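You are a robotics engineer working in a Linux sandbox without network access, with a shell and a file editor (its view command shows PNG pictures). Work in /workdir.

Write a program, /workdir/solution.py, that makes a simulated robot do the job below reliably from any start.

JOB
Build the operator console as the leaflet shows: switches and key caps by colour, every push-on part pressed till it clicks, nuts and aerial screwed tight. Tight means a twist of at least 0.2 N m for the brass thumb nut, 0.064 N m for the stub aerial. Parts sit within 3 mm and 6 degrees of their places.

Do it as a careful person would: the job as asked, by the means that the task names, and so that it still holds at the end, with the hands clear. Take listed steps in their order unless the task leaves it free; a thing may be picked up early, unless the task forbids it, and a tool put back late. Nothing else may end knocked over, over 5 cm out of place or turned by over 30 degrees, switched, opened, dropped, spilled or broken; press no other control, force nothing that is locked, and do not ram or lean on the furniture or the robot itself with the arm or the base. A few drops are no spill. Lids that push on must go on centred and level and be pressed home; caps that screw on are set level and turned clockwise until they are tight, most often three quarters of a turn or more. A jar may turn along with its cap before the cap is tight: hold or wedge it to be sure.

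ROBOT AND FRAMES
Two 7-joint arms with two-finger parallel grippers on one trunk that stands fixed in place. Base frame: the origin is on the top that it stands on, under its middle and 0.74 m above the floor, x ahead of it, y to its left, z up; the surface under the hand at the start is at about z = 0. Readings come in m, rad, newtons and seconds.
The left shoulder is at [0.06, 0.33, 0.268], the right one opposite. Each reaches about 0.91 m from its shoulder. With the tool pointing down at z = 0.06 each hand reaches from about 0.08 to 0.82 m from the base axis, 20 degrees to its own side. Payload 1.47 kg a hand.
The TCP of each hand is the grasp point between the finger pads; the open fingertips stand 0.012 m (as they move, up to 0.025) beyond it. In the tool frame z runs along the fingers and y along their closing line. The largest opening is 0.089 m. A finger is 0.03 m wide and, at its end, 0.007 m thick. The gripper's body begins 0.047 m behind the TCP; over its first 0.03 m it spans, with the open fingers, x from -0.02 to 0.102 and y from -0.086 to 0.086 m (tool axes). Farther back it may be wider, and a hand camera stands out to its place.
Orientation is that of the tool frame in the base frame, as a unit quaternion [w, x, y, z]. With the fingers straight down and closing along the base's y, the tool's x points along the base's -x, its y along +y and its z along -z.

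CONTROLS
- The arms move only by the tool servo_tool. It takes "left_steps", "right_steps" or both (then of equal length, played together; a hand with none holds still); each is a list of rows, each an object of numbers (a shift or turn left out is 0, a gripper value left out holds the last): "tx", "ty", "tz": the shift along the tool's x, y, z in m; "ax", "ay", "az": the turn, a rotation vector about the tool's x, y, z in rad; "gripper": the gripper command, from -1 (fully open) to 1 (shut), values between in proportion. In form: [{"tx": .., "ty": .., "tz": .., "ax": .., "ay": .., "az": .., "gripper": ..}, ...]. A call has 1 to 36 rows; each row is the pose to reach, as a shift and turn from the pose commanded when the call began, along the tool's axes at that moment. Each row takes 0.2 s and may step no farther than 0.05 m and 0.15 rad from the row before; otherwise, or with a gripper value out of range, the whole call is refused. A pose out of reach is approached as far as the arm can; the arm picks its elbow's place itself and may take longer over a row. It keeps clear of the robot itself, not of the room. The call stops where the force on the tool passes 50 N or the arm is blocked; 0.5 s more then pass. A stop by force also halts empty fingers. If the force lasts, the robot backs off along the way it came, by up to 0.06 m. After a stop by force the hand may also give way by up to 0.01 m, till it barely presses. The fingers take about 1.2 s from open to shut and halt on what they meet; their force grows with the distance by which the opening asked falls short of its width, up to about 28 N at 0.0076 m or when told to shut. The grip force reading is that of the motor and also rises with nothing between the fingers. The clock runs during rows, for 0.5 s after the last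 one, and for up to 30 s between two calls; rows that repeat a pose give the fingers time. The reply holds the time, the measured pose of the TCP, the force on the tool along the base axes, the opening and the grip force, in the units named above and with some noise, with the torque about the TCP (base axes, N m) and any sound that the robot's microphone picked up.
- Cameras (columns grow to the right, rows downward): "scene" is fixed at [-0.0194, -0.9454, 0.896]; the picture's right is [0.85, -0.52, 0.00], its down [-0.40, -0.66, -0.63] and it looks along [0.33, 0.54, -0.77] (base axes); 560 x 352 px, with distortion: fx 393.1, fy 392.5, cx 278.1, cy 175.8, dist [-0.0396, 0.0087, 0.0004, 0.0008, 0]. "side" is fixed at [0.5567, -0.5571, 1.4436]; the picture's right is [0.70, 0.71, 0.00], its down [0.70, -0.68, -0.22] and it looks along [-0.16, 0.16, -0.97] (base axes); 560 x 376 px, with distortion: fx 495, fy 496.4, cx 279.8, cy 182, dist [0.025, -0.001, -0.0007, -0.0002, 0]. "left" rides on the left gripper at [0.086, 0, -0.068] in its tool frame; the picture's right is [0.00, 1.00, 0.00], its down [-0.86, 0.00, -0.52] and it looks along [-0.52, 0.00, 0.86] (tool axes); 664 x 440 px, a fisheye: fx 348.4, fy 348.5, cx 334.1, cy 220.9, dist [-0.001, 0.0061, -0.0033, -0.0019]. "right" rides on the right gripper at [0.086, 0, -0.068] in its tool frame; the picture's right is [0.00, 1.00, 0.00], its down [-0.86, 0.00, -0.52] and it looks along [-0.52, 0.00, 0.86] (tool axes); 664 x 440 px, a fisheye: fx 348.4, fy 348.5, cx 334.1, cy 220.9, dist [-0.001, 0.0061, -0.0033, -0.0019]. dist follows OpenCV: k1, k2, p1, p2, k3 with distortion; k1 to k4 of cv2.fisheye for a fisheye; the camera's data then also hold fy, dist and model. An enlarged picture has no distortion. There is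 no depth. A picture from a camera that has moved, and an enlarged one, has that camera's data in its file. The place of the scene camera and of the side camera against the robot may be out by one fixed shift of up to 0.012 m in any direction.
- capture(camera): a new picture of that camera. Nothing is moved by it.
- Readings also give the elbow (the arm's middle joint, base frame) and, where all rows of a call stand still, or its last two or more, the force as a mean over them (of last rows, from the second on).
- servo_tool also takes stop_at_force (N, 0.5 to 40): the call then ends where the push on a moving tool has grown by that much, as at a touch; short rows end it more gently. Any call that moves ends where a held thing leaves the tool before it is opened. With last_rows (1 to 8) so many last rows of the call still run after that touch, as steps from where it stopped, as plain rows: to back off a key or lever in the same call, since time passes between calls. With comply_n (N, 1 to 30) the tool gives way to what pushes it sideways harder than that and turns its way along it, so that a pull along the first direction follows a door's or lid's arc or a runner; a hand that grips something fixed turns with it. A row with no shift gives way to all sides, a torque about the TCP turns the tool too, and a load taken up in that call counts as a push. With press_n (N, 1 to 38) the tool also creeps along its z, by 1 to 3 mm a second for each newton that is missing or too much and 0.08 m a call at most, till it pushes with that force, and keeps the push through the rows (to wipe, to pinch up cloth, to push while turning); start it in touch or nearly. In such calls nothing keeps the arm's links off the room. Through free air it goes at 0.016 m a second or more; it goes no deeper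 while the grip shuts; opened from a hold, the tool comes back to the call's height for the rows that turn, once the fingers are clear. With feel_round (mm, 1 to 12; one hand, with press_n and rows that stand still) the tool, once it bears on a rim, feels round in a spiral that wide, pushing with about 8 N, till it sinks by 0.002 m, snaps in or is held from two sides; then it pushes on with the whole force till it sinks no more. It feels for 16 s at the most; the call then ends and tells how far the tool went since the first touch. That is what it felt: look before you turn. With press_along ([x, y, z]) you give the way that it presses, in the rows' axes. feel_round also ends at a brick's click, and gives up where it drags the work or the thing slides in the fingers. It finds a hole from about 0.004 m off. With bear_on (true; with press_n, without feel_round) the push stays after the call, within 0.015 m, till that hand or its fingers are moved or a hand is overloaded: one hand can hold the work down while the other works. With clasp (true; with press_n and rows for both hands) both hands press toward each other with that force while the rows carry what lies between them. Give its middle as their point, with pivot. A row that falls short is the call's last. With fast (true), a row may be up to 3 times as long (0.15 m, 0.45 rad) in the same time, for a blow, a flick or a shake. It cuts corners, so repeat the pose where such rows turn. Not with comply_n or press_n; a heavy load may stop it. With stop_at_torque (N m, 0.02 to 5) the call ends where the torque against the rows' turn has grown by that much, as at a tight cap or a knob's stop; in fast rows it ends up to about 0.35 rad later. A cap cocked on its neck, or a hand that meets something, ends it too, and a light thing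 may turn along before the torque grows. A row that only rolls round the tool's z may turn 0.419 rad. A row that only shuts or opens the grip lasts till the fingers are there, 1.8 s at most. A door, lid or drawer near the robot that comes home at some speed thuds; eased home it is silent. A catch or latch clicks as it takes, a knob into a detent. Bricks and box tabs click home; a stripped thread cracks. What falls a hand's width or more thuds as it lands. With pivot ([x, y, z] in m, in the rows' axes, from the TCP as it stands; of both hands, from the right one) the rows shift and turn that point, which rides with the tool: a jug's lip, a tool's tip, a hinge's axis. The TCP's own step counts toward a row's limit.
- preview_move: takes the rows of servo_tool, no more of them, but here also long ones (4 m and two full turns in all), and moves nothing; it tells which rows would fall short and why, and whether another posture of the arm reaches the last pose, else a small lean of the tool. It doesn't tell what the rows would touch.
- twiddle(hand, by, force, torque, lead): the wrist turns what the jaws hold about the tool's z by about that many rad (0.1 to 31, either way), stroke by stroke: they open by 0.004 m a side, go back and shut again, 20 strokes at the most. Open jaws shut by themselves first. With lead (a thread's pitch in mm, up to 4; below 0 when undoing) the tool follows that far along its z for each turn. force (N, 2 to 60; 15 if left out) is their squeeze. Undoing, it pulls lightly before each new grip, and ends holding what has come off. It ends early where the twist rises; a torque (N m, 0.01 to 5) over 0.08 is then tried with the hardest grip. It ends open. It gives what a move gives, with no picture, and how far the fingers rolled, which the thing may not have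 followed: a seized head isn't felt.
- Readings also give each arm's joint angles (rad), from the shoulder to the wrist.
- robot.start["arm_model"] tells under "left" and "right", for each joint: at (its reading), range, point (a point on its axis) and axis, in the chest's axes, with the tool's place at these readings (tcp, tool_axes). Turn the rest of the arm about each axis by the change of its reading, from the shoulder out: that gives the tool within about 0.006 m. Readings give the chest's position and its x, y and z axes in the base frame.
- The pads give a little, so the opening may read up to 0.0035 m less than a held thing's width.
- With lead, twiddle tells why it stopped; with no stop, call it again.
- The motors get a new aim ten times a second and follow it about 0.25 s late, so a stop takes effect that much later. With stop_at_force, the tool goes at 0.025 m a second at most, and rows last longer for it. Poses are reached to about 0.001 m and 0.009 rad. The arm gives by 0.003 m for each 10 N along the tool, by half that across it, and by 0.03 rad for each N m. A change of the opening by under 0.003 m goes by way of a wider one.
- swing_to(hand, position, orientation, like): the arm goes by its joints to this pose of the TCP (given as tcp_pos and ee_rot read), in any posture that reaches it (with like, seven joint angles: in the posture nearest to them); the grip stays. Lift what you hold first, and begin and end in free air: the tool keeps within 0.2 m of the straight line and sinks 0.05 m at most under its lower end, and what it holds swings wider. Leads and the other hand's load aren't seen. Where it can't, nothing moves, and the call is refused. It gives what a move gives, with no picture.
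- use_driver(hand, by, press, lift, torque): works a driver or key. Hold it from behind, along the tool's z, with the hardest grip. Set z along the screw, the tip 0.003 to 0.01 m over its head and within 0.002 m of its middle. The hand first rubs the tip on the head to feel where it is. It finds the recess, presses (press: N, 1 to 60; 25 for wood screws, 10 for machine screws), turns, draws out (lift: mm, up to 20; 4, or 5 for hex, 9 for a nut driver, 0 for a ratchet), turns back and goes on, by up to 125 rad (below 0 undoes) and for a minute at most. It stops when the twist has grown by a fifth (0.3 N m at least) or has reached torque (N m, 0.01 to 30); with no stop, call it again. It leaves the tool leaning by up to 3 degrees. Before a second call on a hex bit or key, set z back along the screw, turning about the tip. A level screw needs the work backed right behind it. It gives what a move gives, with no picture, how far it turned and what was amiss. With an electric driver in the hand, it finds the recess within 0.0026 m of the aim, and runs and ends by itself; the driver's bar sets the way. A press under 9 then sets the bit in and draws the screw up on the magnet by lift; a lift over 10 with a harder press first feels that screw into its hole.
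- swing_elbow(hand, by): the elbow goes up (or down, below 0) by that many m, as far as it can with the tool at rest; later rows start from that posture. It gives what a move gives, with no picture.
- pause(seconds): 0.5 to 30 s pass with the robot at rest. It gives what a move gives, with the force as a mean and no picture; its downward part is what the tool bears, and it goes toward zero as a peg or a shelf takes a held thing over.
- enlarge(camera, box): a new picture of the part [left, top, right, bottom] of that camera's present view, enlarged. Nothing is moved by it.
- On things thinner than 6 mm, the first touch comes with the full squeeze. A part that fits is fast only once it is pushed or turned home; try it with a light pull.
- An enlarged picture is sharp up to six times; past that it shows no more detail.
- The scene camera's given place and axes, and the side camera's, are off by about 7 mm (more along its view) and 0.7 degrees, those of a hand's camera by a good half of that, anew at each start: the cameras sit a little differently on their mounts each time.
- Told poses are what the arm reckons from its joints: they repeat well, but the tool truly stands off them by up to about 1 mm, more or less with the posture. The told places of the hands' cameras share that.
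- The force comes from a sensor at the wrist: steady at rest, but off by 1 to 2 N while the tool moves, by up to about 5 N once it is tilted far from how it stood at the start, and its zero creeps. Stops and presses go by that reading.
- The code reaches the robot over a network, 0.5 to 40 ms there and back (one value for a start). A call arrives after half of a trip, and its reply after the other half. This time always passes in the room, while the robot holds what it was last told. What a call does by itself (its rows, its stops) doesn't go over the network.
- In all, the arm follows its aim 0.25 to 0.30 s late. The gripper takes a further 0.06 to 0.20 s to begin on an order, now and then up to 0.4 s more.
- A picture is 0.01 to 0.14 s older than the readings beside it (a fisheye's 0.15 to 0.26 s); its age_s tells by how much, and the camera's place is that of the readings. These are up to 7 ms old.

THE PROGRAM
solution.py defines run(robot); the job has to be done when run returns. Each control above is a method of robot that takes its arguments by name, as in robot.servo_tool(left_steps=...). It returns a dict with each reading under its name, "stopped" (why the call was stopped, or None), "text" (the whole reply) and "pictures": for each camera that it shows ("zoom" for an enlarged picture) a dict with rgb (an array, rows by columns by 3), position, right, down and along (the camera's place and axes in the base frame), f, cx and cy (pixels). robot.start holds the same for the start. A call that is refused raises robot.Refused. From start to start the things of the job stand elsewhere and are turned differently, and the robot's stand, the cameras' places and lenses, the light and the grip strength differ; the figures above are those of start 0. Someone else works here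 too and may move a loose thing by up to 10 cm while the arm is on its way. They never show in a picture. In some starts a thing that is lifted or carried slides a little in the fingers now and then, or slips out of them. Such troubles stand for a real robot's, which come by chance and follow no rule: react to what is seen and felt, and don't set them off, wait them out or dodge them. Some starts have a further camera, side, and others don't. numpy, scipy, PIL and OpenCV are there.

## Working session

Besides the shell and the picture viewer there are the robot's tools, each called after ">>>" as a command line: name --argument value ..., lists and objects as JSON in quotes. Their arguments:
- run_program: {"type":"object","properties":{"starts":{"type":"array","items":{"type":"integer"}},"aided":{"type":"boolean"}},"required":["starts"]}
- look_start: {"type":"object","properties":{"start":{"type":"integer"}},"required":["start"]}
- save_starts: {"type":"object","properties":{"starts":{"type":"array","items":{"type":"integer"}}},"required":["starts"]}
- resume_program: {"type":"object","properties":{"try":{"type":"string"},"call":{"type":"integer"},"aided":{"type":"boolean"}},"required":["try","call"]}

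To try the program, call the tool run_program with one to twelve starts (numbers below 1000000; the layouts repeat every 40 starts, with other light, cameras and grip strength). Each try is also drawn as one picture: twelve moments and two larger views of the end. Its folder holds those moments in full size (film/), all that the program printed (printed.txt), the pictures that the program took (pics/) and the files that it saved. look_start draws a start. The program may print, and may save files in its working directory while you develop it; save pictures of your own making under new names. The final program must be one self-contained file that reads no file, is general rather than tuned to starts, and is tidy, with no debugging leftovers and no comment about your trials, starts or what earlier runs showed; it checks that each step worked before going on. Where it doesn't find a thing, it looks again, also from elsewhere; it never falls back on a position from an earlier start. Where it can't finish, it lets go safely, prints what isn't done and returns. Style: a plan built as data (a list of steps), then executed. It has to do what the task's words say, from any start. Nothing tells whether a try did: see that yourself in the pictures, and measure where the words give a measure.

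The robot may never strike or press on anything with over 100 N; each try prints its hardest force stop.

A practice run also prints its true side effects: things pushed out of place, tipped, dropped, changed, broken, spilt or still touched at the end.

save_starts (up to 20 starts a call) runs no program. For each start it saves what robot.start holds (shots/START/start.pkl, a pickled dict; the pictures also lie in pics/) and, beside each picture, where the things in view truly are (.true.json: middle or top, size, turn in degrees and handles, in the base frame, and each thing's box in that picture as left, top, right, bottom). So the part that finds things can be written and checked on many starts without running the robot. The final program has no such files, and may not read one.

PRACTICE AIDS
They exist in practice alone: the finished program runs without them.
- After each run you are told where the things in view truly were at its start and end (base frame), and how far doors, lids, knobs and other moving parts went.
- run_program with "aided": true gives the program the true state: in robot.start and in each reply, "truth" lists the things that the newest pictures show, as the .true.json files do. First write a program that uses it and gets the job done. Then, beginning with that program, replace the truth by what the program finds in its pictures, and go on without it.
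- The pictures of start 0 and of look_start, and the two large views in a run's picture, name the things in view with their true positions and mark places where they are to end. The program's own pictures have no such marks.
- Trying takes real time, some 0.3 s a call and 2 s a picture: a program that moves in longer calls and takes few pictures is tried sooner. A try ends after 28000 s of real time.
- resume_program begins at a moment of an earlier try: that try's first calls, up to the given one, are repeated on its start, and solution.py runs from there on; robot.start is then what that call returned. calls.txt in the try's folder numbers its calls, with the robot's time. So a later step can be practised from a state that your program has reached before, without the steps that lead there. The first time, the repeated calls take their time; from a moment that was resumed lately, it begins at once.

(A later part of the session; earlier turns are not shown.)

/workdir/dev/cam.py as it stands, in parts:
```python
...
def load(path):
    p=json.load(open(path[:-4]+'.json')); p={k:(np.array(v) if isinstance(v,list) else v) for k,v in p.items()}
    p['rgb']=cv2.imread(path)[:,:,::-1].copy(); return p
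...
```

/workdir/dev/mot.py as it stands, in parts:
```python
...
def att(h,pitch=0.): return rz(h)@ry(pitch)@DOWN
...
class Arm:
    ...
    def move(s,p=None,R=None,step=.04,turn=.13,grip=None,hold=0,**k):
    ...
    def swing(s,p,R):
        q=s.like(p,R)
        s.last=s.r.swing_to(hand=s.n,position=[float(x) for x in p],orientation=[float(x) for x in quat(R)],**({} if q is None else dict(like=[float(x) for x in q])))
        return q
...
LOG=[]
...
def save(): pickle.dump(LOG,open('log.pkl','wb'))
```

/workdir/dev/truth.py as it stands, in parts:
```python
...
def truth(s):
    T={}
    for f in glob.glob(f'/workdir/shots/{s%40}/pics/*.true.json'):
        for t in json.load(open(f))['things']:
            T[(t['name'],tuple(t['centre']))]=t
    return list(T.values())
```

```bash
cd /workdir; cat dev/vis.py dev/models.py dev/cam.py dev/exp.py dev/truth.py
```

```text
import numpy as np, cv2
from scipy.spatial.transform import Rotation as Rot
MM=.001
COL=dict(table=(1,1,1),black=(.25,.23,.23),grey=(1.05,1,1),metal=(1.15,1.1,1.1),white=(1.5,1.4,1.3),cream=(1.45,1.35,1.22),pcb=(.15,.55,.25),
 red=(1.2,.15,.15),blue=(.2,.5,1.1),yellow=(1.4,1.05,.1),green=(.2,.8,.4),orange=(1.4,.55,.1),brass=(1.1,.7,.1),lcd=(.7,.85,.6),hole=(.7,.7,.7),can=(1.1,1.02,1.05))
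def pose(x,y,z=0.,yaw=0.):
    T=np.eye(4); c,s=np.cos(yaw),np.sin(yaw); T[:2,:2]=[[c,-s],[s,c]]; T[:3,3]=x,y,z; return T
def nudge(v):
    T=np.eye(4); T[:3,3]=v[:3]; T[:3,:3]=Rot.from_rotvec(v[3:]).as_matrix(); return T
def app(T,P): return P@T[:3,:3].T+T[:3,3]
inv=np.linalg.inv
class Solid:
    def __init__(s,colour,at,z,size,bore=None,top=None,n=None):
        s.colour=colour; s.at=np.array(at,float)*MM; s.z0,s.z1=z[0]*MM,z[1]*MM
        s.round=np.ndim(size)==0
        s.half=np.ones(2)*size*MM/2; s.top=s.half if top is None else np.ones(2)*top*MM/2
        s.bore=None if bore is None else np.ones(2)*bore*MM/2
        s.n=n
    def span(s,o,d,lo,hi):
        k=24 if s.round else 4; a=np.arange(k)*2*np.pi/k; n=np.c_[np.cos(a),np.sin(a)]
        r0,r1=(np.full(k,h[0]) if s.round else np.abs(n)@h for h in(lo,hi))
        sl=(r0-r1)/(s.z1-s.z0)
        N=np.vstack([np.c_[n,sl],[0,0,1],[0,0,-1]]); c=np.r_[n@s.at+r0+sl*s.z0,s.z1,-s.z0]
        den=d@N.T; den[np.abs(den)<1e-12]=1e-12; t=(c-N@o)/den
        return np.where(den<0,t,-np.inf).max(1),np.where(den>0,t,np.inf).min(1)
    def hit(s,o,d):
        a,b=s.span(o,d,s.half,s.top)
        if s.bore is not None:
            c,e=s.span(o,d,s.bore,s.bore); a=np.where((c<=a+1e-9)&(e>a),e+1e-9,a)
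        return np.where((a<b)&(a>0),a,np.inf)
    def outline(s,eye,gap):
        P=[];T=[]
        for lo,hi in [(s.half,s.top)]+([] if s.bore is None else [(s.bore,s.bore)]):
            if s.round:
                k=int(np.clip(round(2*np.pi*round(lo[0],3)/gap),16,60)); a=np.arange(k)*2*np.pi/k; u=np.c_[np.cos(a),np.sin(a),a*0]
                for r,z in ((lo[0],s.z0),(hi[0],s.z1)):
                    P.append(u*r+[*s.at,z]); T.append(u[:,[1,0,2]]*[-1,1,0])
                v=eye[:2]-s.at; dist=np.hypot(*v); reach=lo[0]+(hi[0]-lo[0])*(eye[2]-s.z0)/(s.z1-s.z0)
                lines=[]
                if dist>abs(reach):
                  for sg in(1,-1):
                    b=np.arctan2(v[1],v[0])+sg*np.arccos(reach/dist); w=np.array([np.cos(b),np.sin(b)])
                    lines.append((np.r_[s.at+w*lo[0],s.z0],np.r_[s.at+w*hi[0],s.z1]))
            else:
                c=np.array([[1,1],[-1,1],[-1,-1],[1,-1]]); A=np.c_[s.at+c*lo,[s.z0]*4]; B=np.c_[s.at+c*hi,[s.z1]*4]
                lines=[(X[i],Y[j]) for i in range(4) for X,Y,j in((A,A,i-1),(B,B,i-1),(A,B,i))]
            if s.n is None or len(s.n)<64: pass
            for a,b in lines:
                L=np.linalg.norm(b-a); k=int(min(round(round(L,3)/gap+.013),40))
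                if k>=2: P.append(a+np.outer((np.arange(k)+1)/(k+1),b-a)); T.append(np.tile((b-a)/L,(k,1)))
        return np.vstack(P),np.vstack(T)
def cast(solids,o,d):
    t=np.array([s.hit(o,d) for s in solids]); i=t.argmin(0); t=t.min(0); return np.where(np.isfinite(t),i,-1),t
class View:
    def __init__(s,p,mount=np.eye(4)):
        s.p=p; s.told=np.eye(4); R=np.c_[p['right'],p['down'],p['along']]; s.told[:3,:3]=Rot.from_matrix(R).as_matrix(); s.told[:3,3]=p['position']
        s.T=s.told@mount; s.f=p['f']; s.c=np.array([p['cx'],p['cy']]); s.img=cv2.GaussianBlur(p['rgb'].astype(np.float32),(0,0),.8)
        s.white=np.median(s.img.reshape(-1,3),0)
    def px(s,Pc): return Pc[:,:2]/np.maximum(Pc[:,2:],1e-3)*s.f+s.c
    def at(s,uv): return cv2.remap(s.img,uv[...,0].astype(np.float32),uv[...,1].astype(np.float32),cv2.INTER_LINEAR,borderMode=cv2.BORDER_REPLICATE)
def samples(solids,eye,gap):
    o=[s.outline(eye,gap) for s in solids]; return np.vstack([a for a,b in o]),np.vstack([b for a,b in o])
def contour(view,solids,C,gap,ground='table',others=()):
    """C: object -> camera"""
    Ci=inv(C); eye=Ci[:3,3]; P,T=samples(solids,eye,gap)
    Pc=app(C,P); uv=view.px(Pc); t=view.px(app(C,P+T*1e-4))-uv; ln=np.linalg.norm(t,axis=1)+1e-9; t/=ln[:,None]; n=t[:,::-1]*[-1,1]
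    h,w=view.img.shape[:2]; ok=(uv>4).all(1)&(uv<[w-5,h-5]).all(1)&(Pc[:,2]>.02)&(ln>.25e-4*view.f/np.abs(Pc[:,2]))
    idx=np.nonzero(ok)[0]; uv,n,z=uv[idx],n[idx],Pc[idx,2]
    names=[s.colour for s in solids]+[ground]; cols=np.array([COL[c] for c in names])
    off=(.00025*view.f/z)[:,None]*n; side=[];dep=[]
    for k in(-1,1):
        d=np.c_[(uv+k*off-view.c)/view.f,np.ones(len(uv))]@Ci[:3,:3].T; i,tt=cast(solids,eye,d); side.append(i); dep.append(tt)
    near=np.minimum(*dep); diff=cols[side[1]]-cols[side[0]]
    keep=(np.abs(near-z)<.0015)&(np.linalg.norm(diff,axis=1)>.25)
    for so,Co in others:
        Oi=inv(Co); d=np.c_[(uv-view.c)/view.f,np.ones(len(uv))]@Oi[:3,:3].T; keep&=cast(so,Oi[:3,3],d)[1]>z
    return idx[keep],P[idx[keep]],uv[keep],n[keep],diff[keep]
def search(view,uv,n,diff,reach):
    r=int(np.ceil(reach))+2; k=np.arange(-r,r+1.); t=n[:,::-1]*[1,-1]
    prof=sum(view.at(uv[:,None]+k[None,:,None]*n[:,None]+j*t[:,None]) for j in(-1.5,0,1.5))/3/view.white
    g=(prof[:,2:]-prof[:,:-2])/2; u=diff/np.linalg.norm(diff,axis=1)[:,None]
    ch=lambda a:a-.6*a.mean(-1,keepdims=True)
    u=ch(u); u/=np.linalg.norm(u,axis=1)[:,None]
    s=np.einsum('nkc,nc->nk',ch(g),u); kk=k[1:-1]
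    peak=(s[:,1:-1]>=s[:,:-2])&(s[:,1:-1]>s[:,2:]); sc=np.where(peak,s[:,1:-1],0)*np.exp(-.5*(kk[1:-1]/reach)**2)
    j=sc.argmax(1)+1; i=np.arange(len(j)); a,b,c=s[i,j-1],s[i,j],s[i,j+1]
    d=kk[j]+np.clip(.5*(a-c)/np.minimum(a-2*b+c,-1e-9),-.5,.5)
    return d,np.where(sc.max(1)>0,b,0)/np.linalg.norm(ch(diff),axis=1)
def solve(terms,x,sigma,reaches,gap=.002,minq=.04,verbose=False,geom=False):
    """terms(x): list of (view, solids, object->camera)"""
    x=np.array(x,float); x0=x.copy(); sigma=np.array(sigma,float)
    for reach in reaches:
        obs=[]
        for view,solids,C,*rest in terms(x):
            idx,P,uv,n,diff=contour(view,solids,C,gap,*rest)
            if len(idx)==0: obs.append(None); continue
            mmpx=np.median(app(C,P)[:,2])/view.f
            rp=max(1.5,reach/mmpx); d,q=search(view,uv,n,diff,rp); obs.append((idx,P,uv+d[:,None]*n,n,q>minq,rp,inv(C)[:3,3]))
        def res(x):
            out=[]
            for o,(view,solids,C,*_) in zip(obs,terms(x)):
                if o is None: continue
                P=o[1]
                if geom:
                    Q=samples(solids,o[6],gap)[0]
                    if len(Q)>o[0].max() and np.abs(Q[o[0]]-P).max()<.0005: P=Q[o[0]]
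                out.append(((view.px(app(C,P))-o[2])*o[3]).sum(1))
            return np.concatenate(out)
        good=np.concatenate([o[4] for o in obs if o]); rp=np.concatenate([np.full(len(o[4]),o[5]) for o in obs if o])
        r=res(x); J=np.array([(res(x+np.eye(len(x))[i]*1e-6)-r)/1e-6 for i in range(len(x))]).T; dx=np.zeros(len(x))
        for it in range(5):
            e=r+J@dx; sc=np.maximum(.6,rp/(1.5+it)); w=good/(1+(e/sc)**2)**2/np.maximum(1,rp/4)**2
            H=J.T@(J*w[:,None])+np.diag(sigma**-2); dx=-np.linalg.solve(H,J.T@(w*r)+(x-x0)*sigma**-2)
        x=x+dx; e=r+J@dx
        if verbose: print(f'reach {reach} n={len(e)} good={good.mean():.2f} med={np.median(np.abs(e[good])):.2f} in1={(good&(np.abs(e)<1)).mean():.2f}')
    return x,dict(match=(good&(np.abs(e)<1.5)).mean(),sd=np.sqrt(np.diag(inv(H))),obs=obs,e=e,good=good)
def draw(view,items,scale=1,gap=.002):
    im=cv2.resize(view.p['rgb'],None,fx=scale,fy=scale,interpolation=cv2.INTER_CUBIC)
    for solids,C in items:
        uv=contour(view,solids,C,gap)[2]
        for u in (uv+.5)*scale-.5: cv2.circle(im,(int(round(u[0])),int(round(u[1]))),1 if scale>1 else 0,(255,0,255),-1)
    return im
from vis import *
S=Solid;O=(0,0)
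KEYS=['green','yellow','blue','red']
def mark(c,at,z,size): return S(c,at,(z-.01,z+.02),size)
SHELL=[S('black',O,(3,30.5),(260,160),(253,153)),S('grey',O,(3,8.5),(253,153)),S('black',(-68,47),(8.5,13.7),27,20.8),S('black',(68,47),(8.5,13.7),27,20.8),
  S('black',(0,47),(8.5,12.4),(56.6,38.7),(51.8,33.8)),S('black',(60,94),(3,21.5),(20.6,20.6)),S('brass',(60,94),(21.5,28.5),5.5)]+[
  s for k in(1,-1) for s in(S('grey',(112*k,30),(8.5,30.5),14),S('grey',(112*k,30),(30.5,43),8),S('grey',(89*k,-56),(8.5,21),6))]
BOARD=[S('pcb',O,(0,3),(200,80))]+[S(c,(-26+30*i,-18),(3,6.6),(21.3,21.3),(16.3,16.3)) for i,c in enumerate(KEYS)]+[
  S('black',(-72,4),(3,6.6),(34.4,34.4),(29.3,29.3)),S('white',(68,24),(3,6.6),(25.3,25.3),(20.3,20.3)),S('can',(0,19),(3,16.7),(31.8,19.8))]
PLATE=[S('cream',O,(0,3),(260,160)),S('black',(0,6),(3,17),(56,27.5)),mark('lcd',(0,6),17,(48.3,18.3))]+[mark('hole',(x,y),3,d) for x,y,d in[(112,30,9.8),(-112,30,9.8),(-72,-22,22),(68,-2,14)]+[(-26+30*i,-44,13) for i in range(4)]]
M=dict(shell=SHELL,board=BOARD,plate=PLATE,
 motor=[S('can',O,(0,18),20),S('brass',O,(18,22),12)],
 battery=[S('blue',O,(0,18.8),(49.7,31.7)),mark('white',O,18.8,(40,24))],
 encoder=[S('white',O,(0,15.8),(18.8,18.8)),S('hole',O,(15.8,33),6)],
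 joy=[S('black',O,(0,15),(27.8,27.8)),S('metal',O,(15,17),22.2,top=8),S('metal',O,(17,36),7.5)],
 nut=[S('brass',O,(0,4),20),S('brass',O,(4,16),25.3),mark('black',O,16,8.8)],
 knob=[S('orange',O,(0,16),27.8)],
 grip=[S('black',O,(0,12),15),S('black',O,(12,16),15,top=23.5),S('black',O,(16,32),23.5,top=25),S('black',O,(32,37),25,top=19)],
 aerial=[S('black',O,(0,17),15),S('black',O,(17,46),13,top=11.5),S('black',O,(46,50),11.5,top=8)])
for c in KEYS:
    M[c+' switch']=[S(c,O,(0,15.8),(14.9,14.9)),S('white',O,(15.8,30),6),S('white',O,(30,31),6,top=4.2)]
    M[c+' cap']=[S(c,O,(0,11.7),20),S(c,O,(11.7,13),20,top=17.6)]
def tipz(w): return .025-(.055-np.sqrt(.055**2-((w-.018)/2)**2))
def fingers(w):
    t=tipz(w)*1000; return [S('black',(0,k*(w*500+3.5)),(t-45,t),(30,7)) for k in(1,-1)]
import numpy as np, cv2, json, pickle
def load(path):
    p=json.load(open(path[:-4]+'.json')); p={k:(np.array(v) if isinstance(v,list) else v) for k,v in p.items()}
    p['rgb']=cv2.imread(path)[:,:,::-1].copy(); return p
def proj(p,P):
    d=np.asarray(P,float)-p['position']; x,y,z=d@p['right'],d@p['down'],d@p['along']
    m=p.get('model'); fy=p.get('fy',p['f'])
    if m=='fisheye':
        r=np.hypot(x,y)+1e-12; t=np.arctan2(r,z); k=p['dist']; td=t*(1+k[0]*t**2+k[1]*t**4+k[2]*t**6+k[3]*t**8)
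        u,v=x/r*td,y/r*td; u=np.where(t>1.3,9,u)
    else:
        u,v=x/z,y/z
        if m=='radial':
            k=p['dist']; r2=u*u+v*v; g=1+k[0]*r2+k[1]*r2**2+k[4]*r2**3
            u,v=u*g+2*k[2]*u*v+k[3]*(r2+2*u*u),v*g+k[2]*(r2+2*v*v)+2*k[3]*u*v
            u=np.where(r2>1.5,9,u)
        u=np.where(z<=0,9,u)
    return np.stack([u*p['f']+p['cx'],v*fy+p['cy']],-1)
def ortho(p,x0,x1,y0,y1,res,z=0.):
    xs=np.arange(x1,x0,-res); ys=np.arange(y1,y0,-res)
    X,Y=np.meshgrid(xs,ys,indexing='ij'); uv=proj(p,np.stack([X,Y,X*0+z],-1)).astype(np.float32)
    return cv2.remap(p['rgb'],uv[...,0],uv[...,1],cv2.INTER_LINEAR)
from mot import *
from models import *
MOUNT=nudge(np.array([.0008,-.002,.0054,-.0058,.0042,0]))
def TT(a): T=np.eye(4); T[:3,:3]=a.R; T[:3,3]=a.p; return T
def yawof(T): return np.arctan2(T[1,0],T[0,0])
def desc(T): return f'{(T[:3,3]*1000).round(2)} r{np.degrees(Rot.from_matrix(T[:3,:3]).as_rotvec()).round(2)}'
def fit(v,solids,T0,sig,reaches,gap=.001,others=()):
    def terms(x): return [(v,solids,inv(v.T)@T0@nudge(x),'table',others)]
    x,i=solve(terms,np.zeros(6),sig,reaches,gap=gap); T=T0@nudge(x); v.p.setdefault('items',[]).append((solids,inv(v.T)@T)); return T,i['match']
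def travel(a,p,R,z=.13,swing=True):
    if a.p[2]<z-.002: a.move([*a.p[:2],z])
    if swing: a.swing([*p[:2],z],R)
    else:
        q=a.like([*p[:2],z],R); h0=np.arctan2(-a.R[1,0],-a.R[0,0]); h1=np.arctan2(-R[1,0],-R[0,0])
        dq=-a.sg*((q[0]+q[2])-(a.q[0]+a.q[2]))+a.sg*(q[6]-a.q[6]); dh=dq+wrap(h1-h0-dq)
        n=int(abs(dh)/3)+1; p0=a.p
        for i in range(1,n+1): a.move(p0+(np.r_[p[:2],z]-p0)*i/n,att(h0+dh*i/n))
    a.exact(p,R)
def opn(w): return float(np.clip(1-2*w/.0887,-1,1))
def pick(a,name,xy,yaw,h,width,tip,off=(0,0),rel=None,margin=.016):
    R=att(h); d=np.array([np.cos(h),np.sin(h)]); big=name in('board','plate')
    T=pose(*xy,0,yaw); g=app(T,np.array([*off,0])); a.grip(-1)
    travel(a,[*(g[:2]+(0 if big else .03)*d),.15 if big else .09],R,.15)
    v=View(a.zoom(around([*xy,0],.14 if big else .04,.04),name),MOUNT)
    T,q=fit(v,M[name],T,[.01,.01,1e-5,1e-5,1e-5,.05],[.006,.004,.002,.001,.0005],.003 if big else .001); print(name,'at',desc(T),round(q,2))
    if rel is not None: h=yawof(T)+rel; R=att(h)
    g=app(T,np.array([*off,0])); z=tip+tipz(width)
    a.move([*g[:2],z+.04],R,grip=opn(width+margin),hold=3); a.exact([*g[:2],z],R); a.grip(1); a.say('grip')
    H=inv(TT(a))@T; H[1,3]-=app(H,np.array([*off,0]))[1]
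    return H
def inhand(a,v,name,H,sig=[.002,.002,.002,.02,.02,.03]):
    big=name in('board','plate'); oth=[(fingers(a.w),inv(v.T)@TT(a))]
    T,q=fit(v,M[name],TT(a)@H,sig,[.003,.002,.001,.0005,.0003],.003 if big else .0007,oth); return inv(TT(a))@T,q
def hover(a,name,H,base,TB,seat,rise):
    G=TB@seat@inv(H); G[2,3]+=rise; h=np.arctan2(-G[1,0],-G[0,0]); travel(a,G[:3,3],att(h),swing=False)
    big=name in('board','plate'); c=(TB@seat)[:3,3]
    v=View(a.zoom(around(c,.12 if big else .05,.04),name+' hover'),MOUNT)
    H1,q=inhand(a,v,name,H); print('  H ',desc(inv(H)@H1),round(q,2))
    oth=[(fingers(a.w),inv(v.T)@TT(a)),(M[name],inv(v.T)@TT(a)@H1)]
    TB1,q=fit(v,M[base],TB,[.002,.002,.001,.003,.003,.01],[.003,.002,.001,.0005],.002,oth); print('  TB',desc(inv(TB)@TB1),round(q,2))
    return H1,TB1
def goal(H,TB,seat,keep=None):
    G=TB@seat@inv(H); h=np.arctan2(-G[1,0],-G[0,0]) if keep is None else keep; R=att(h); return (TB@seat)[:3,3]-R@H[:3,3],R
def push(a,p,R,depth):
    a.exact(p+[0,0,depth+.003],R); a.say('above')
    a.move(p-[0,0,.002],R,step=.001,stop_at_force=4); a.say(f'touch gap={1000*(a.p[2]-p[2]):.1f}')
    for n in (8,14,20,28):
        r=a.servo([{}]*6,press_n=n); a.say(f'press{n} gap={1000*(a.p[2]-p[2]):.1f}')
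        if 'click' in r['text']: break
def release(a,m=.007):
    a.grip(opn(a.w+m)); a.move(a.p+[0,0,.04]); a.say('up')
import json,glob,pickle
def truth(s):
    T={}
    for f in glob.glob(f'/workdir/shots/{s%40}/pics/*.true.json'):
        for t in json.load(open(f))['things']:
            T[(t['name'],tuple(t['centre']))]=t
    return list(T.values())
```

```bash
cd /workdir; python3 - <<'E'
import sys; sys.path.insert(0,'dev')
from truth import truth
for t in truth(0): print(t)
import pickle
s=pickle.load(open('shots/0/start.pkl','rb'))
print(s.keys()); print(s['text'][:1500] if 'text' in s else '')
for k,p in s['pictures'].items(): print(k,{a:(b if a!='rgb' else b.shape) for a,b in p.items()})
E
cat dev/show.py dev/mont.py; cat solution.py
```

```text
{'name': 'battery pack', 'centre': [0.507, -0.023, 0.01], 'size': [0.05, 0.032, 0.019], 'yaw': -110.0, 'tilt': 0, 'foot_top_z': [0.0, 0.019], 'box': [319, 161, 385, 215]}
{'name': 'circuit board', 'centre': [0.275, -0.595, 0.009], 'size': [0.2, 0.08, 0.017], 'yaw': -92.0, 'tilt': 0, 'foot_top_z': [0.0, 0.017], 'box': [-39, 54, -32, 66]}
{'name': 'face plate', 'centre': [0.212, -0.014, 0.009], 'size': [0.26, 0.16, 0.017], 'yaw': -23.0, 'tilt': 0, 'foot_top_z': [0.0, 0.017], 'box': [194, -167, 562, 47]}
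{'name': 'rumble motor', 'centre': [0.421, -0.129, 0.011], 'size': [0.02, 0.02, 0.022], 'yaw': -118.0, 'tilt': 0, 'foot_top_z': [0.0, 0.022], 'box': [209, 82, 239, 112]}
{'name': 'brass thumb nut', 'centre': [0.526, 0.077, 0.008], 'size': [0.026, 0.026, 0.016], 'yaw': -148.0, 'tilt': 0, 'foot_top_z': [0.0, 0.016], 'box': [439, 192, 469, 221]}
{'name': 'rumble motor', 'centre': [0.487, -0.37, 0.011], 'size': [0.02, 0.02, 0.022], 'yaw': 29.0, 'tilt': 0, 'foot_top_z': [0.0, 0.022], 'box': [32, 167, 54, 191]}
{'name': 'brass thumb nut', 'centre': [0.486, -0.212, 0.008], 'size': [0.026, 0.026, 0.016], 'yaw': -102.0, 'tilt': 0, 'foot_top_z': [0.0, 0.016], 'box': [137, 156, 166, 186]}
{'name': 'joystick module', 'centre': [0.487, -0.096, 0.018], 'size': [0.028, 0.028, 0.036], 'yaw': -63.0, 'tilt': 0, 'foot_top_z': [0.0, 0.036], 'box': [246, 143, 291, 189]}
{'name': 'joystick grip', 'centre': [0.15, -0.621, 0.019], 'size': [0.025, 0.025, 0.037], 'yaw': 28.0, 'tilt': 0, 'foot_top_z': [0.0, 0.037]}
{'name': 'encoder module', 'centre': [0.351, -0.779, 0.017], 'size': [0.019, 0.019, 0.033], 'yaw': -2.0, 'tilt': 0, 'foot_top_z': [0.0, 0.033]}
{'name': 'speed knob', 'centre': [0.382, -0.717, 0.008], 'size': [0.028, 0.028, 0.016], 'yaw': 0.0, 'tilt': 0, 'foot_top_z': [0.0, 0.016]}
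{'name': 'green key switch', 'centre': [0.349, -0.598, 0.016], 'size': [0.015, 0.015, 0.031], 'yaw': -99.0, 'tilt': 0, 'foot_top_z': [0.0, 0.031]}
{'name': 'green key cap', 'centre': [0.376, -0.48, 0.007], 'size': [0.02, 0.02, 0.013], 'yaw': -55.0, 'tilt': 0, 'foot_top_z': [0.0, 0.013], 'box': [-36, 95, -22, 117]}
{'name': 'yellow key switch', 'centre': [0.415, -0.505, 0.016], 'size': [0.015, 0.015, 0.031], 'yaw': -87.0, 'tilt': 0, 'foot_top_z': [0.0, 0.031], 'box': [-42, 126, -19, 147]}
{'name': 'yellow key cap', 'centre': [0.523, -0.603, 0.007], 'size': [0.02, 0.02, 0.013], 'yaw': -67.0, 'tilt': 0, 'foot_top_z': [0.0, 0.013], 'box': [-39, 202, -27, 217]}
{'name': 'blue key switch', 'centre': [0.446, -0.604, 0.016], 'size': [0.015, 0.015, 0.031], 'yaw': -102.0, 'tilt': 0, 'foot_top_z': [0.0, 0.031], 'box': [-58, 156, -43, 174]}
dict_keys(['stopped', 'text', 'time_s', 'left_tcp_pos', 'left_ee_rot', 'left_ft_force', 'left_ft_torque', 'left_gripper_width', 'left_grasp_force', 'left_joint angles', 'left_elbow', 'right_tcp_pos', 'right_ee_rot', 'right_ft_force', 'right_ft_torque', 'right_gripper_width', 'right_grasp_force', 'right_joint angles', 'right_elbow', 'chest position', 'chest axes', 'pictures', 'arm_model'])
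time_s: 0.0
left_tcp_pos: [0.4616, -0.0343, 0.2186]
left_ee_rot: [0.0, -0.001, 1.0, 0.0]
left_ft_force: [0.0, 0.0, 0.0]
left_ft_torque: [0.0, 0.0, 0.0]
left_gripper_width: 0.0887
left_grasp_force: 0.0
left_joint angles: [0.616, 0.25, 0.134, 1.756, -0.037, 1.138, -2.379]
left_elbow: [0.156, 0.2531, 0.5391]
right_tcp_pos: [0.3452, -0.4416, 0.3485]
right_ee_rot: [0.001, 0.004, 1.0, 0.002]
right_ft_force: [0.0, 0.0, 0.0]
right_ft_torque: [0.0, 0.0, 0.0]
right_gripper_width: 0.0887
right_grasp_force: 0.1
right_joint angles: [-0.911, -0.637, 0.367, 2.213, 0.218, 1.534, 2.531]
right_elbow: [-0.008, -0.2119, 0.5331]
chest position: [0.0, -0.0002, 0.2681]
chest axes: [[1.0, 0.0004, 0.0], [-0.0004, 1.0, 0.0], [0.0, 0.0, 1.0]]
scene {'position': array([-0.0194, -0.9454,  0.896 ]), 'right': array([ 0.8532, -0.5216,  0.    ]), 'down': array([-0.403 , -0.6592, -0.6349]), 'along': array([ 0.3312,  0.5417, -0.7726]), 'f': 393.1, 'cx': 278.1, 'cy': 175.8, 'fy': 392.5, 'dist': array([-0.0396,  0.0087,  0.0004,  0.0008,  0.    ]), 'model': 'radial', 'age_s': 0.025, 'rgb': (352, 560, 3)}
right {'position': array([ 0.2574, -0.4414,  0.4169]), 'right': array([0.006 , 1.    , 0.0042]), 'down': array([ 0.8555, -0.0073,  0.5177]), 'along': array([ 5.178e-01,  6.000e-04, -8.556e-01]), 'f': 348.4, 'cx': 334.1, 'cy': 220.9, 'fy': 348.5, 'dist': array([-0.001 ,  0.0061, -0.0033, -0.0019]), 'model': 'fisheye', 'age_s': 0.212, 'rgb': (440, 664, 3)}
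left {'position': array([ 0.3744, -0.0347,  0.2871]), 'right': array([-0.0024,  1.    ,  0.0012]), 'down': array([0.8561, 0.0014, 0.5169]), 'along': array([ 0.5169,  0.0023, -0.8561]), 'f': 348.4, 'cx': 334.1, 'cy': 220.9, 'fy': 348.5, 'dist': array([-0.001 ,  0.0061, -0.0033, -0.0019]), 'model': 'fisheye', 'age_s': 0.25, 'rgb': (440, 664, 3)}
side {'position': array([ 0.5567, -0.5571,  1.4436]), 'right': array([0.6997, 0.7145, 0.    ]), 'down': array([ 0.6962, -0.6818, -0.2245]), 'along': array([-0.1604,  0.1571, -0.9745]), 'f': 495.0, 'cx': 279.8, 'cy': 182.0, 'fy': 496.4, 'dist': array([ 0.025 , -0.001 , -0.0007, -0.0002,  0.    ]), 'model': 'radial', 'age_s': 0.042, 'rgb': (376, 560, 3)}
import sys,pickle; sys.path.insert(0,'/workdir/dev')
from vis import *
from mont import mont
L=pickle.load(open(sys.argv[1],'rb')); ims=[]
size=int(sys.argv[4]) if len(sys.argv)>4 else 400
for i in eval(sys.argv[2]):
    if i>=len(L): break
    v=View(L[i]); im=L[i]['rgb'].copy()
    for s,C in L[i].get('items',[]):
        for u in contour(v,s,C,.002)[2]: cv2.circle(im,(int(round(u[0])),int(round(u[1]))),1,(255,0,255),-1)
    cv2.putText(im,f"{i} {L[i].get('tag','')}",(5,25),0,.9,(255,255,0),2); ims.append(im)
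mont(ims,int(sys.argv[3]) if len(sys.argv)>3 else 4,'/workdir/tmp/a.png',size)
import sys,pickle,cv2,numpy as np
def mont(ims,cols,out,size=None):
    size=size or ims[0].shape[1]
    ims=[cv2.resize(i,(size,int(size*i.shape[0]/i.shape[1])),interpolation=cv2.INTER_AREA) for i in ims]
    H=max(i.shape[0] for i in ims); ims=[np.pad(i,((0,H-i.shape[0]),(0,0),(0,0))) for i in ims]
    while len(ims)%cols: ims.append(ims[0]*0)
    cv2.imwrite(out,np.vstack([np.hstack(ims[i:i+cols]) for i in range(0,len(ims),cols)])[:,:,::-1])
if __name__=='__main__':
    L=pickle.load(open(sys.argv[1],'rb')); idx=eval(sys.argv[2]) if len(sys.argv)>2 else range(len(L))
    ims=[]
    for i in idx:
        if i>=len(L): break
        im=L[i]['rgb'].copy(); cv2.putText(im,f"{i} {L[i].get('tag','')}",(5,25),0,.9,(255,255,0),2); ims.append(im)
    mont(ims,int(sys.argv[3]) if len(sys.argv)>3 else 4,'/workdir/tmp/a.png',int(sys.argv[4]) if len(sys.argv)>4 else 400)
import sys; sys.path.insert(0,'/workdir/dev')
from exp import *
def run(robot):
    L,a=Arm(robot,'left'),Arm(robot,'right')
    L.move(L.p+[0,0,.08]); L.swing([.35,.55,.3],att(-.5)); a.last=L.last
    out=open('out.txt','w')
    p=np.array([.33,-.3,.1]); R=att(1.57); a.swing(p,R); c=p.copy()
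    def rep(tag): print(tag,((a.p-c)*1000).round(1),np.degrees(Rot.from_matrix(a.R@R.T).as_rotvec()).round(1),file=out)
    def mv(d,n=1,hold=0,**k):
        nonlocal c
        t=R.T@np.array(d); a.servo([dict(zip(('tx','ty','tz'),map(float,t*i/n))) for i in list(range(1,n+1))+[n]*hold],**k); c=c+d
    rep('swing')
    for i in range(3): mv([0,0,0]); rep('null')
    for i in range(6): mv([.0002,0,0]); rep('+x.2')
    for i in range(6): mv([-.0002,0,0]); rep('-x.2')
    for i in range(3): mv([0,.0005,0]); rep('+y.5')
    for i in range(3): mv([0,-.0005,0]); rep('-y.5')
    for i in range(3): mv([0,0,-.02],2); rep('down'); mv([0,0,.02],2); rep('up')
    for i in range(5): mv([0,0,-.003],3); rep('down3')
    for i in range(3): mv([0,0,-.003],3,stop_at_force=4); rep('down3 s')
    mv([0,0,0],hold=8); rep('hold')
    for i in range(2): mv([.05,0,0],2); rep('+x50'); mv([0,0,-.003]); rep('down'); mv([-.05,0,0.003],2); rep('-x50')
    out.close()
    for arm in (a,):
      arm.swing([.36,.08,.2],att(1.2)); arm.move([.30,.08,.12],att(2.2))
      for g in (-1,-.3,.3):
        arm.grip(g); arm.move(hold=1)
        for k in (1,-1): arm.zoom([arm.p+arm.R@[x,k*(arm.w/2+y),z] for x in(-.016,.016) for y in(0,.015) for z in(-.02,tipz(arm.w))],f'finger {g}')
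    save()
```

View /workdir/start0/pics/000_side.png

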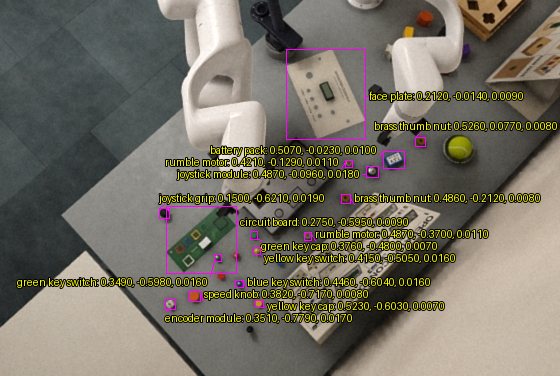

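```bash
cd /workdir; cat > solution.py <<'E'
import sys; sys.path.insert(0,'/workdir/dev')
from exp import *
def run(robot):
    L,Rt=Arm(robot,'left'),Arm(robot,'right')
    for a in (L,Rt):
        if a.p[2]<.34: a.move([*a.p[:2],.35])
    def park(a):
        az=a.sg*1.2; a.swing([*(a.sh+.3*np.array([np.cos(az),np.sin(az)])),.36],att(az+np.pi))
    park(L)
    for a,spots in ((Rt,[(.23,-.15),(.52,-.15),(.52,-.45),(.50,-.75),(.23,-.75),(.25,-.45)]),(L,[(.23,.15),(.52,.15),(.52,.45),(.25,.45)])):
        for s in spots:
            s=np.array(s); az=np.arctan2(*(s-a.sh)[::-1]); r=np.linalg.norm(s-a.sh)
            rc=np.clip(r,.33,.6); lean=np.arctan2(rc-r,.42)
            R=att(az+np.pi,.36-lean); cam=np.r_[a.sh+rc*np.array([np.cos(az),np.sin(az)]),.42]
            p=cam-R@[.0866,0,-.0684]
            try: a.swing(p,R)
            except robot.Refused as e: print('refused',s,p,e); continue
            if not hasattr(a,'lens'): a.lens={k:(robot.start['pictures'].get(a.n) or robot.capture(camera=a.n)['pictures'][a.n])[k] for k in('f','fy','cx','cy','dist','model')}
            cx,cy=a.lens['cx'],a.lens['cy']
            r=robot.enlarge(camera=a.n,box=[int(cx-165),8,int(cx+165),338]); p=r['pictures']['zoom']; p.update(tcp=a.p,R=a.R,hand=a.n,w=a.w,q=a.q,tag=str(s)); LOG.append(p)
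        park(a)
    save()
E
python3 - <<'E'
import sys; sys.path.insert(0,'/workdir/dev')
from truth import truth
import numpy as np
A=[]
for s in range(40):
    T=truth(s); P=np.array([t['centre'] for t in T]); 
    A.append((s,len(T),P[:,0].min(),P[:,0].max(),P[:,1].min(),P[:,1].max()))
A=np.array(A); print(A.min(0),A.max(0)); print(np.argsort(A[:,4])[:5],np.argsort(-A[:,5])[:5],np.argsort(-A[:,3])[:5])
E
```

```text
[ 0.    16.     0.062  0.485 -0.886 -0.085] [39.    16.     0.231  0.68  -0.218  0.562]
[34  8 35 30  1] [17  9 26 18 16] [34 12 10 26 17]
```

>>> run_program --starts '[0,1,2,3]'

```text
start 0: the program ran to its end; ended at 28 s after 24 calls; force stops 0; side effects: none; picture: runs/010_start0/film.png
truly, at the start (base frame, m): battery pack middle [0.507, -0.023, 0.01], turned -110.0 degrees; circuit board middle [0.275, -0.595, 0.009], turned -92.0 degrees; face plate middle [0.212, -0.014, 0.009], turned -23.0 degrees; rumble motor middle [0.421, -0.129, 0.011], turned -118.0 degrees; brass thumb nut middle [0.526, 0.077, 0.008], turned -148.0 degrees; rumble motor middle [0.487, -0.37, 0.011], turned 29.0 degrees; brass thumb nut middle [0.486, -0.212, 0.008], turned -102.0 degrees; joystick module middle [0.487, -0.096, 0.018], turned -63.0 degrees; joystick grip middle [0.15, -0.621, 0.019], turned 28.0 degrees; encoder module middle [0.351, -0.779, 0.017], turned -2.0 degrees; speed knob middle [0.382, -0.717, 0.008], turned 0.0 degrees; green key switch middle [0.349, -0.598, 0.016], turned -99.0 degrees; green key cap middle [0.376, -0.48, 0.007], turned -55.0 degrees; yellow key switch middle [0.415, -0.505, 0.016], turned -87.0 degrees; yellow key cap middle [0.523, -0.603, 0.007], turned -67.0 degrees; blue key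 switch middle [0.446, -0.604, 0.016], turned -102.0 degrees
truly, at the end (base frame, m): battery pack middle [0.507, -0.023, 0.01], turned -110.0 degrees; circuit board middle [0.275, -0.595, 0.009], turned -92.0 degrees; face plate middle [0.212, -0.014, 0.009], turned -23.0 degrees; rumble motor middle [0.421, -0.129, 0.011], turned -118.0 degrees; brass thumb nut middle [0.526, 0.077, 0.008], turned -148.0 degrees; rumble motor middle [0.487, -0.37, 0.011], turned 29.0 degrees; brass thumb nut middle [0.486, -0.212, 0.008], turned -102.0 degrees; joystick module middle [0.487, -0.096, 0.018], turned -63.0 degrees; joystick grip middle [0.15, -0.621, 0.019], turned 28.0 degrees; encoder module middle [0.351, -0.779, 0.017], turned -2.0 degrees; speed knob middle [0.382, -0.717, 0.008], turned 0.0 degrees; green key switch middle [0.349, -0.598, 0.016], turned -99.0 degrees; green key cap middle [0.376, -0.48, 0.007], turned -55.0 degrees; yellow key switch middle [0.415, -0.505, 0.016], turned -87.0 degrees; yellow key cap middle [0.523, -0.603, 0.007], turned -67.0 degrees; blue key switch middle [0.446, -0.604, 0.016], turned -102.0 degrees

start 1: the program ran to its end; ended at 29 s after 24 calls; force stops 0; side effects: none; picture: runs/010_start1/film.png
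truly, at the start (base frame, m): battery pack middle [0.66, 0.03, 0.01], turned 15.0 degrees; circuit board middle [0.129, -0.471, 0.009], turned -175.0 degrees; face plate middle [0.16, 0.023, 0.009], turned 81.0 degrees; rumble motor middle [0.362, 0.032, 0.011], turned 126.0 degrees; brass thumb nut middle [0.541, -0.017, 0.008], turned 171.0 degrees; rumble motor middle [0.479, -0.356, 0.011], turned 45.0 degrees; brass thumb nut middle [0.398, -0.061, 0.008], turned -148.0 degrees; joystick module middle [0.172, -0.25, 0.018], turned -154.0 degrees; joystick grip middle [0.319, -0.628, 0.019], turned -94.0 degrees; encoder module middle [0.399, -0.652, 0.017], turned -4.0 degrees; speed knob middle [0.516, -0.798, 0.008], turned 167.0 degrees; green key switch middle [0.282, -0.573, 0.016], turned 83.0 degrees; green key cap middle [0.364, -0.613, 0.007], turned -108.0 degrees; yellow key switch middle [0.349, -0.511, 0.016], turned -60.0 degrees; yellow key cap middle [0.559, -0.608, 0.007], turned -86.0 degrees; blue key switch middle [0.341, -0.564, 0.016], turned 162.0 degrees
truly, at the end (base frame, m): battery pack middle [0.66, 0.03, 0.01], turned 15.0 degrees; circuit board middle [0.129, -0.471, 0.009], turned -175.0 degrees; face plate middle [0.16, 0.023, 0.009], turned 81.0 degrees; rumble motor middle [0.362, 0.032, 0.011], turned 126.0 degrees; brass thumb nut middle [0.541, -0.017, 0.008], turned 171.0 degrees; rumble motor middle [0.479, -0.356, 0.011], turned 45.0 degrees; brass thumb nut middle [0.398, -0.061, 0.008], turned -148.0 degrees; joystick module middle [0.172, -0.25, 0.018], turned -154.0 degrees; joystick grip middle [0.319, -0.628, 0.019], turned -94.0 degrees; encoder module middle [0.399, -0.652, 0.017], turned -4.0 degrees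; speed knob middle [0.516, -0.798, 0.008], turned 167.0 degrees; green key switch middle [0.282, -0.573, 0.016], turned 83.0 degrees; green key cap middle [0.364, -0.613, 0.007], turned -108.0 degrees; yellow key switch middle [0.349, -0.511, 0.016], turned -60.0 degrees; yellow key cap middle [0.559, -0.608, 0.007], turned -86.0 degrees; blue key switch middle [0.341, -0.564, 0.016], turned 162.0 degrees

start 2: the program ran to its end; ended at 31 s after 25 calls; force stops 0; side effects: none; picture: runs/010_start2/film.png
truly, at the start (base frame, m): battery pack middle [0.466, 0.43, 0.01], turned 96.0 degrees; circuit board middle [0.199, -0.384, 0.009], turned -65.0 degrees; face plate middle [0.257, 0.337, 0.009], turned -90.0 degrees; rumble motor middle [0.492, 0.26, 0.011], turned -89.0 degrees; brass thumb nut middle [0.483, 0.198, 0.008], turned -73.0 degrees; rumble motor middle [0.531, 0.348, 0.011], turned -148.0 degrees; brass thumb nut middle [0.491, 0.131, 0.008], turned -48.0 degrees; joystick module middle [0.486, -0.018, 0.018], turned -35.0 degrees; joystick grip middle [0.408, -0.45, 0.019], turned 42.0 degrees; encoder module middle [0.29, -0.238, 0.017], turned -175.0 degrees; speed knob middle [0.517, -0.143, 0.008], turned -130.0 degrees; green key switch middle [0.389, -0.327, 0.016], turned -68.0 degrees; green key cap middle [0.496, -0.312, 0.007], turned 15.0 degrees; yellow key switch middle [0.331, -0.18, 0.016], turned -149.0 degrees; yellow key cap middle [0.449, -0.346, 0.007], turned 61.0 degrees; blue key switch middle [0.325, -0.349, 0.016], turned -144.0 degrees
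truly, at the end (base frame, m): battery pack middle [0.466, 0.43, 0.01], turned 96.0 degrees; circuit board middle [0.199, -0.384, 0.009], turned -65.0 degrees; face plate middle [0.257, 0.337, 0.009], turned -90.0 degrees; rumble motor middle [0.492, 0.26, 0.011], turned -89.0 degrees; brass thumb nut middle [0.483, 0.198, 0.008], turned -73.0 degrees; rumble motor middle [0.531, 0.348, 0.011], turned -148.0 degrees; brass thumb nut middle [0.491, 0.131, 0.008], turned -48.0 degrees; joystick module middle [0.486, -0.018, 0.018], turned -35.0 degrees; joystick grip middle [0.408, -0.45, 0.019], turned 42.0 degrees; encoder module middle [0.29, -0.238, 0.017], turned -175.0 degrees; speed knob middle [0.517, -0.143, 0.008], turned -130.0 degrees; green key switch middle [0.389, -0.327, 0.016], turned -68.0 degrees; green key cap middle [0.496, -0.312, 0.007], turned 15.0 degrees; yellow key switch middle [0.331, -0.18, 0.016], turned -149.0 degrees; yellow key cap middle [0.449, -0.346, 0.007], turned 61.0 degrees; blue key switch middle [0.325, -0.349, 0.016], turned -144.0 degrees

start 3: the program ran to its end; ended at 25 s after 24 calls; force stops 0; side effects: none; picture: runs/010_start3/film.png
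truly, at the start (base frame, m): battery pack middle [0.546, 0.33, 0.01], turned 121.0 degrees; circuit board middle [0.22, -0.44, 0.009], turned 173.0 degrees; face plate middle [0.277, 0.198, 0.009], turned -167.0 degrees; rumble motor middle [0.488, -0.012, 0.011], turned -109.0 degrees; brass thumb nut middle [0.5, 0.186, 0.008], turned 164.0 degrees; rumble motor middle [0.5, -0.115, 0.011], turned 150.0 degrees; brass thumb nut middle [0.469, 0.11, 0.008], turned -54.0 degrees; joystick module middle [0.177, -0.114, 0.018], turned 99.0 degrees; joystick grip middle [0.384, -0.525, 0.019], turned 83.0 degrees; encoder module middle [0.192, -0.306, 0.017], turned -148.0 degrees; speed knob middle [0.231, -0.555, 0.008], turned 17.0 degrees; green key switch middle [0.355, -0.412, 0.016], turned 101.0 degrees; green key cap middle [0.422, -0.334, 0.007], turned 130.0 degrees; yellow key switch middle [0.212, -0.187, 0.016], turned -6.0 degrees; yellow key cap middle [0.49, -0.508, 0.007], turned -15.0 degrees; blue key switch middle [0.402, -0.467, 0.016], turned -151.0 degrees
truly, at the end (base frame, m): battery pack middle [0.546, 0.33, 0.01], turned 121.0 degrees; circuit board middle [0.22, -0.44, 0.009], turned 173.0 degrees; face plate middle [0.277, 0.198, 0.009], turned -167.0 degrees; rumble motor middle [0.488, -0.012, 0.011], turned -109.0 degrees; brass thumb nut middle [0.5, 0.186, 0.008], turned 164.0 degrees; rumble motor middle [0.5, -0.115, 0.011], turned 150.0 degrees; brass thumb nut middle [0.469, 0.11, 0.008], turned -54.0 degrees; joystick module middle [0.177, -0.114, 0.018], turned 99.0 degrees; joystick grip middle [0.384, -0.525, 0.019], turned 83.0 degrees; encoder module middle [0.192, -0.306, 0.017], turned -148.0 degrees; speed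 knob middle [0.231, -0.555, 0.008], turned 17.0 degrees; green key switch middle [0.355, -0.412, 0.016], turned 101.0 degrees; green key cap middle [0.422, -0.334, 0.007], turned 130.0 degrees; yellow key switch middle [0.212, -0.187, 0.016], turned -6.0 degrees; yellow key cap middle [0.49, -0.508, 0.007], turned -15.0 degrees; blue key switch middle [0.402, -0.467, 0.016], turned -151.0 degrees
```

```bash
cd /workdir; ls -la --time-style=full-iso runs/010_start*/log.pkl; python3 dev/show.py runs/010_start1/log.pkl "range(10)" 4 480
```

```text
-rw-r--r-- 1 agent agent 13233505 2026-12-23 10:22:41.794636454 +0000 runs/010_start0/log.pkl
-rw-r--r-- 1 agent agent 13233505 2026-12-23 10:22:43.006636505 +0000 runs/010_start1/log.pkl
-rw-r--r-- 1 agent agent 13233505 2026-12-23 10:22:43.462636524 +0000 runs/010_start2/log.pkl
-rw-r--r-- 1 agent agent 13233505 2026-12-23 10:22:46.940167017 +0000 runs/010_start3/log.pkl
```

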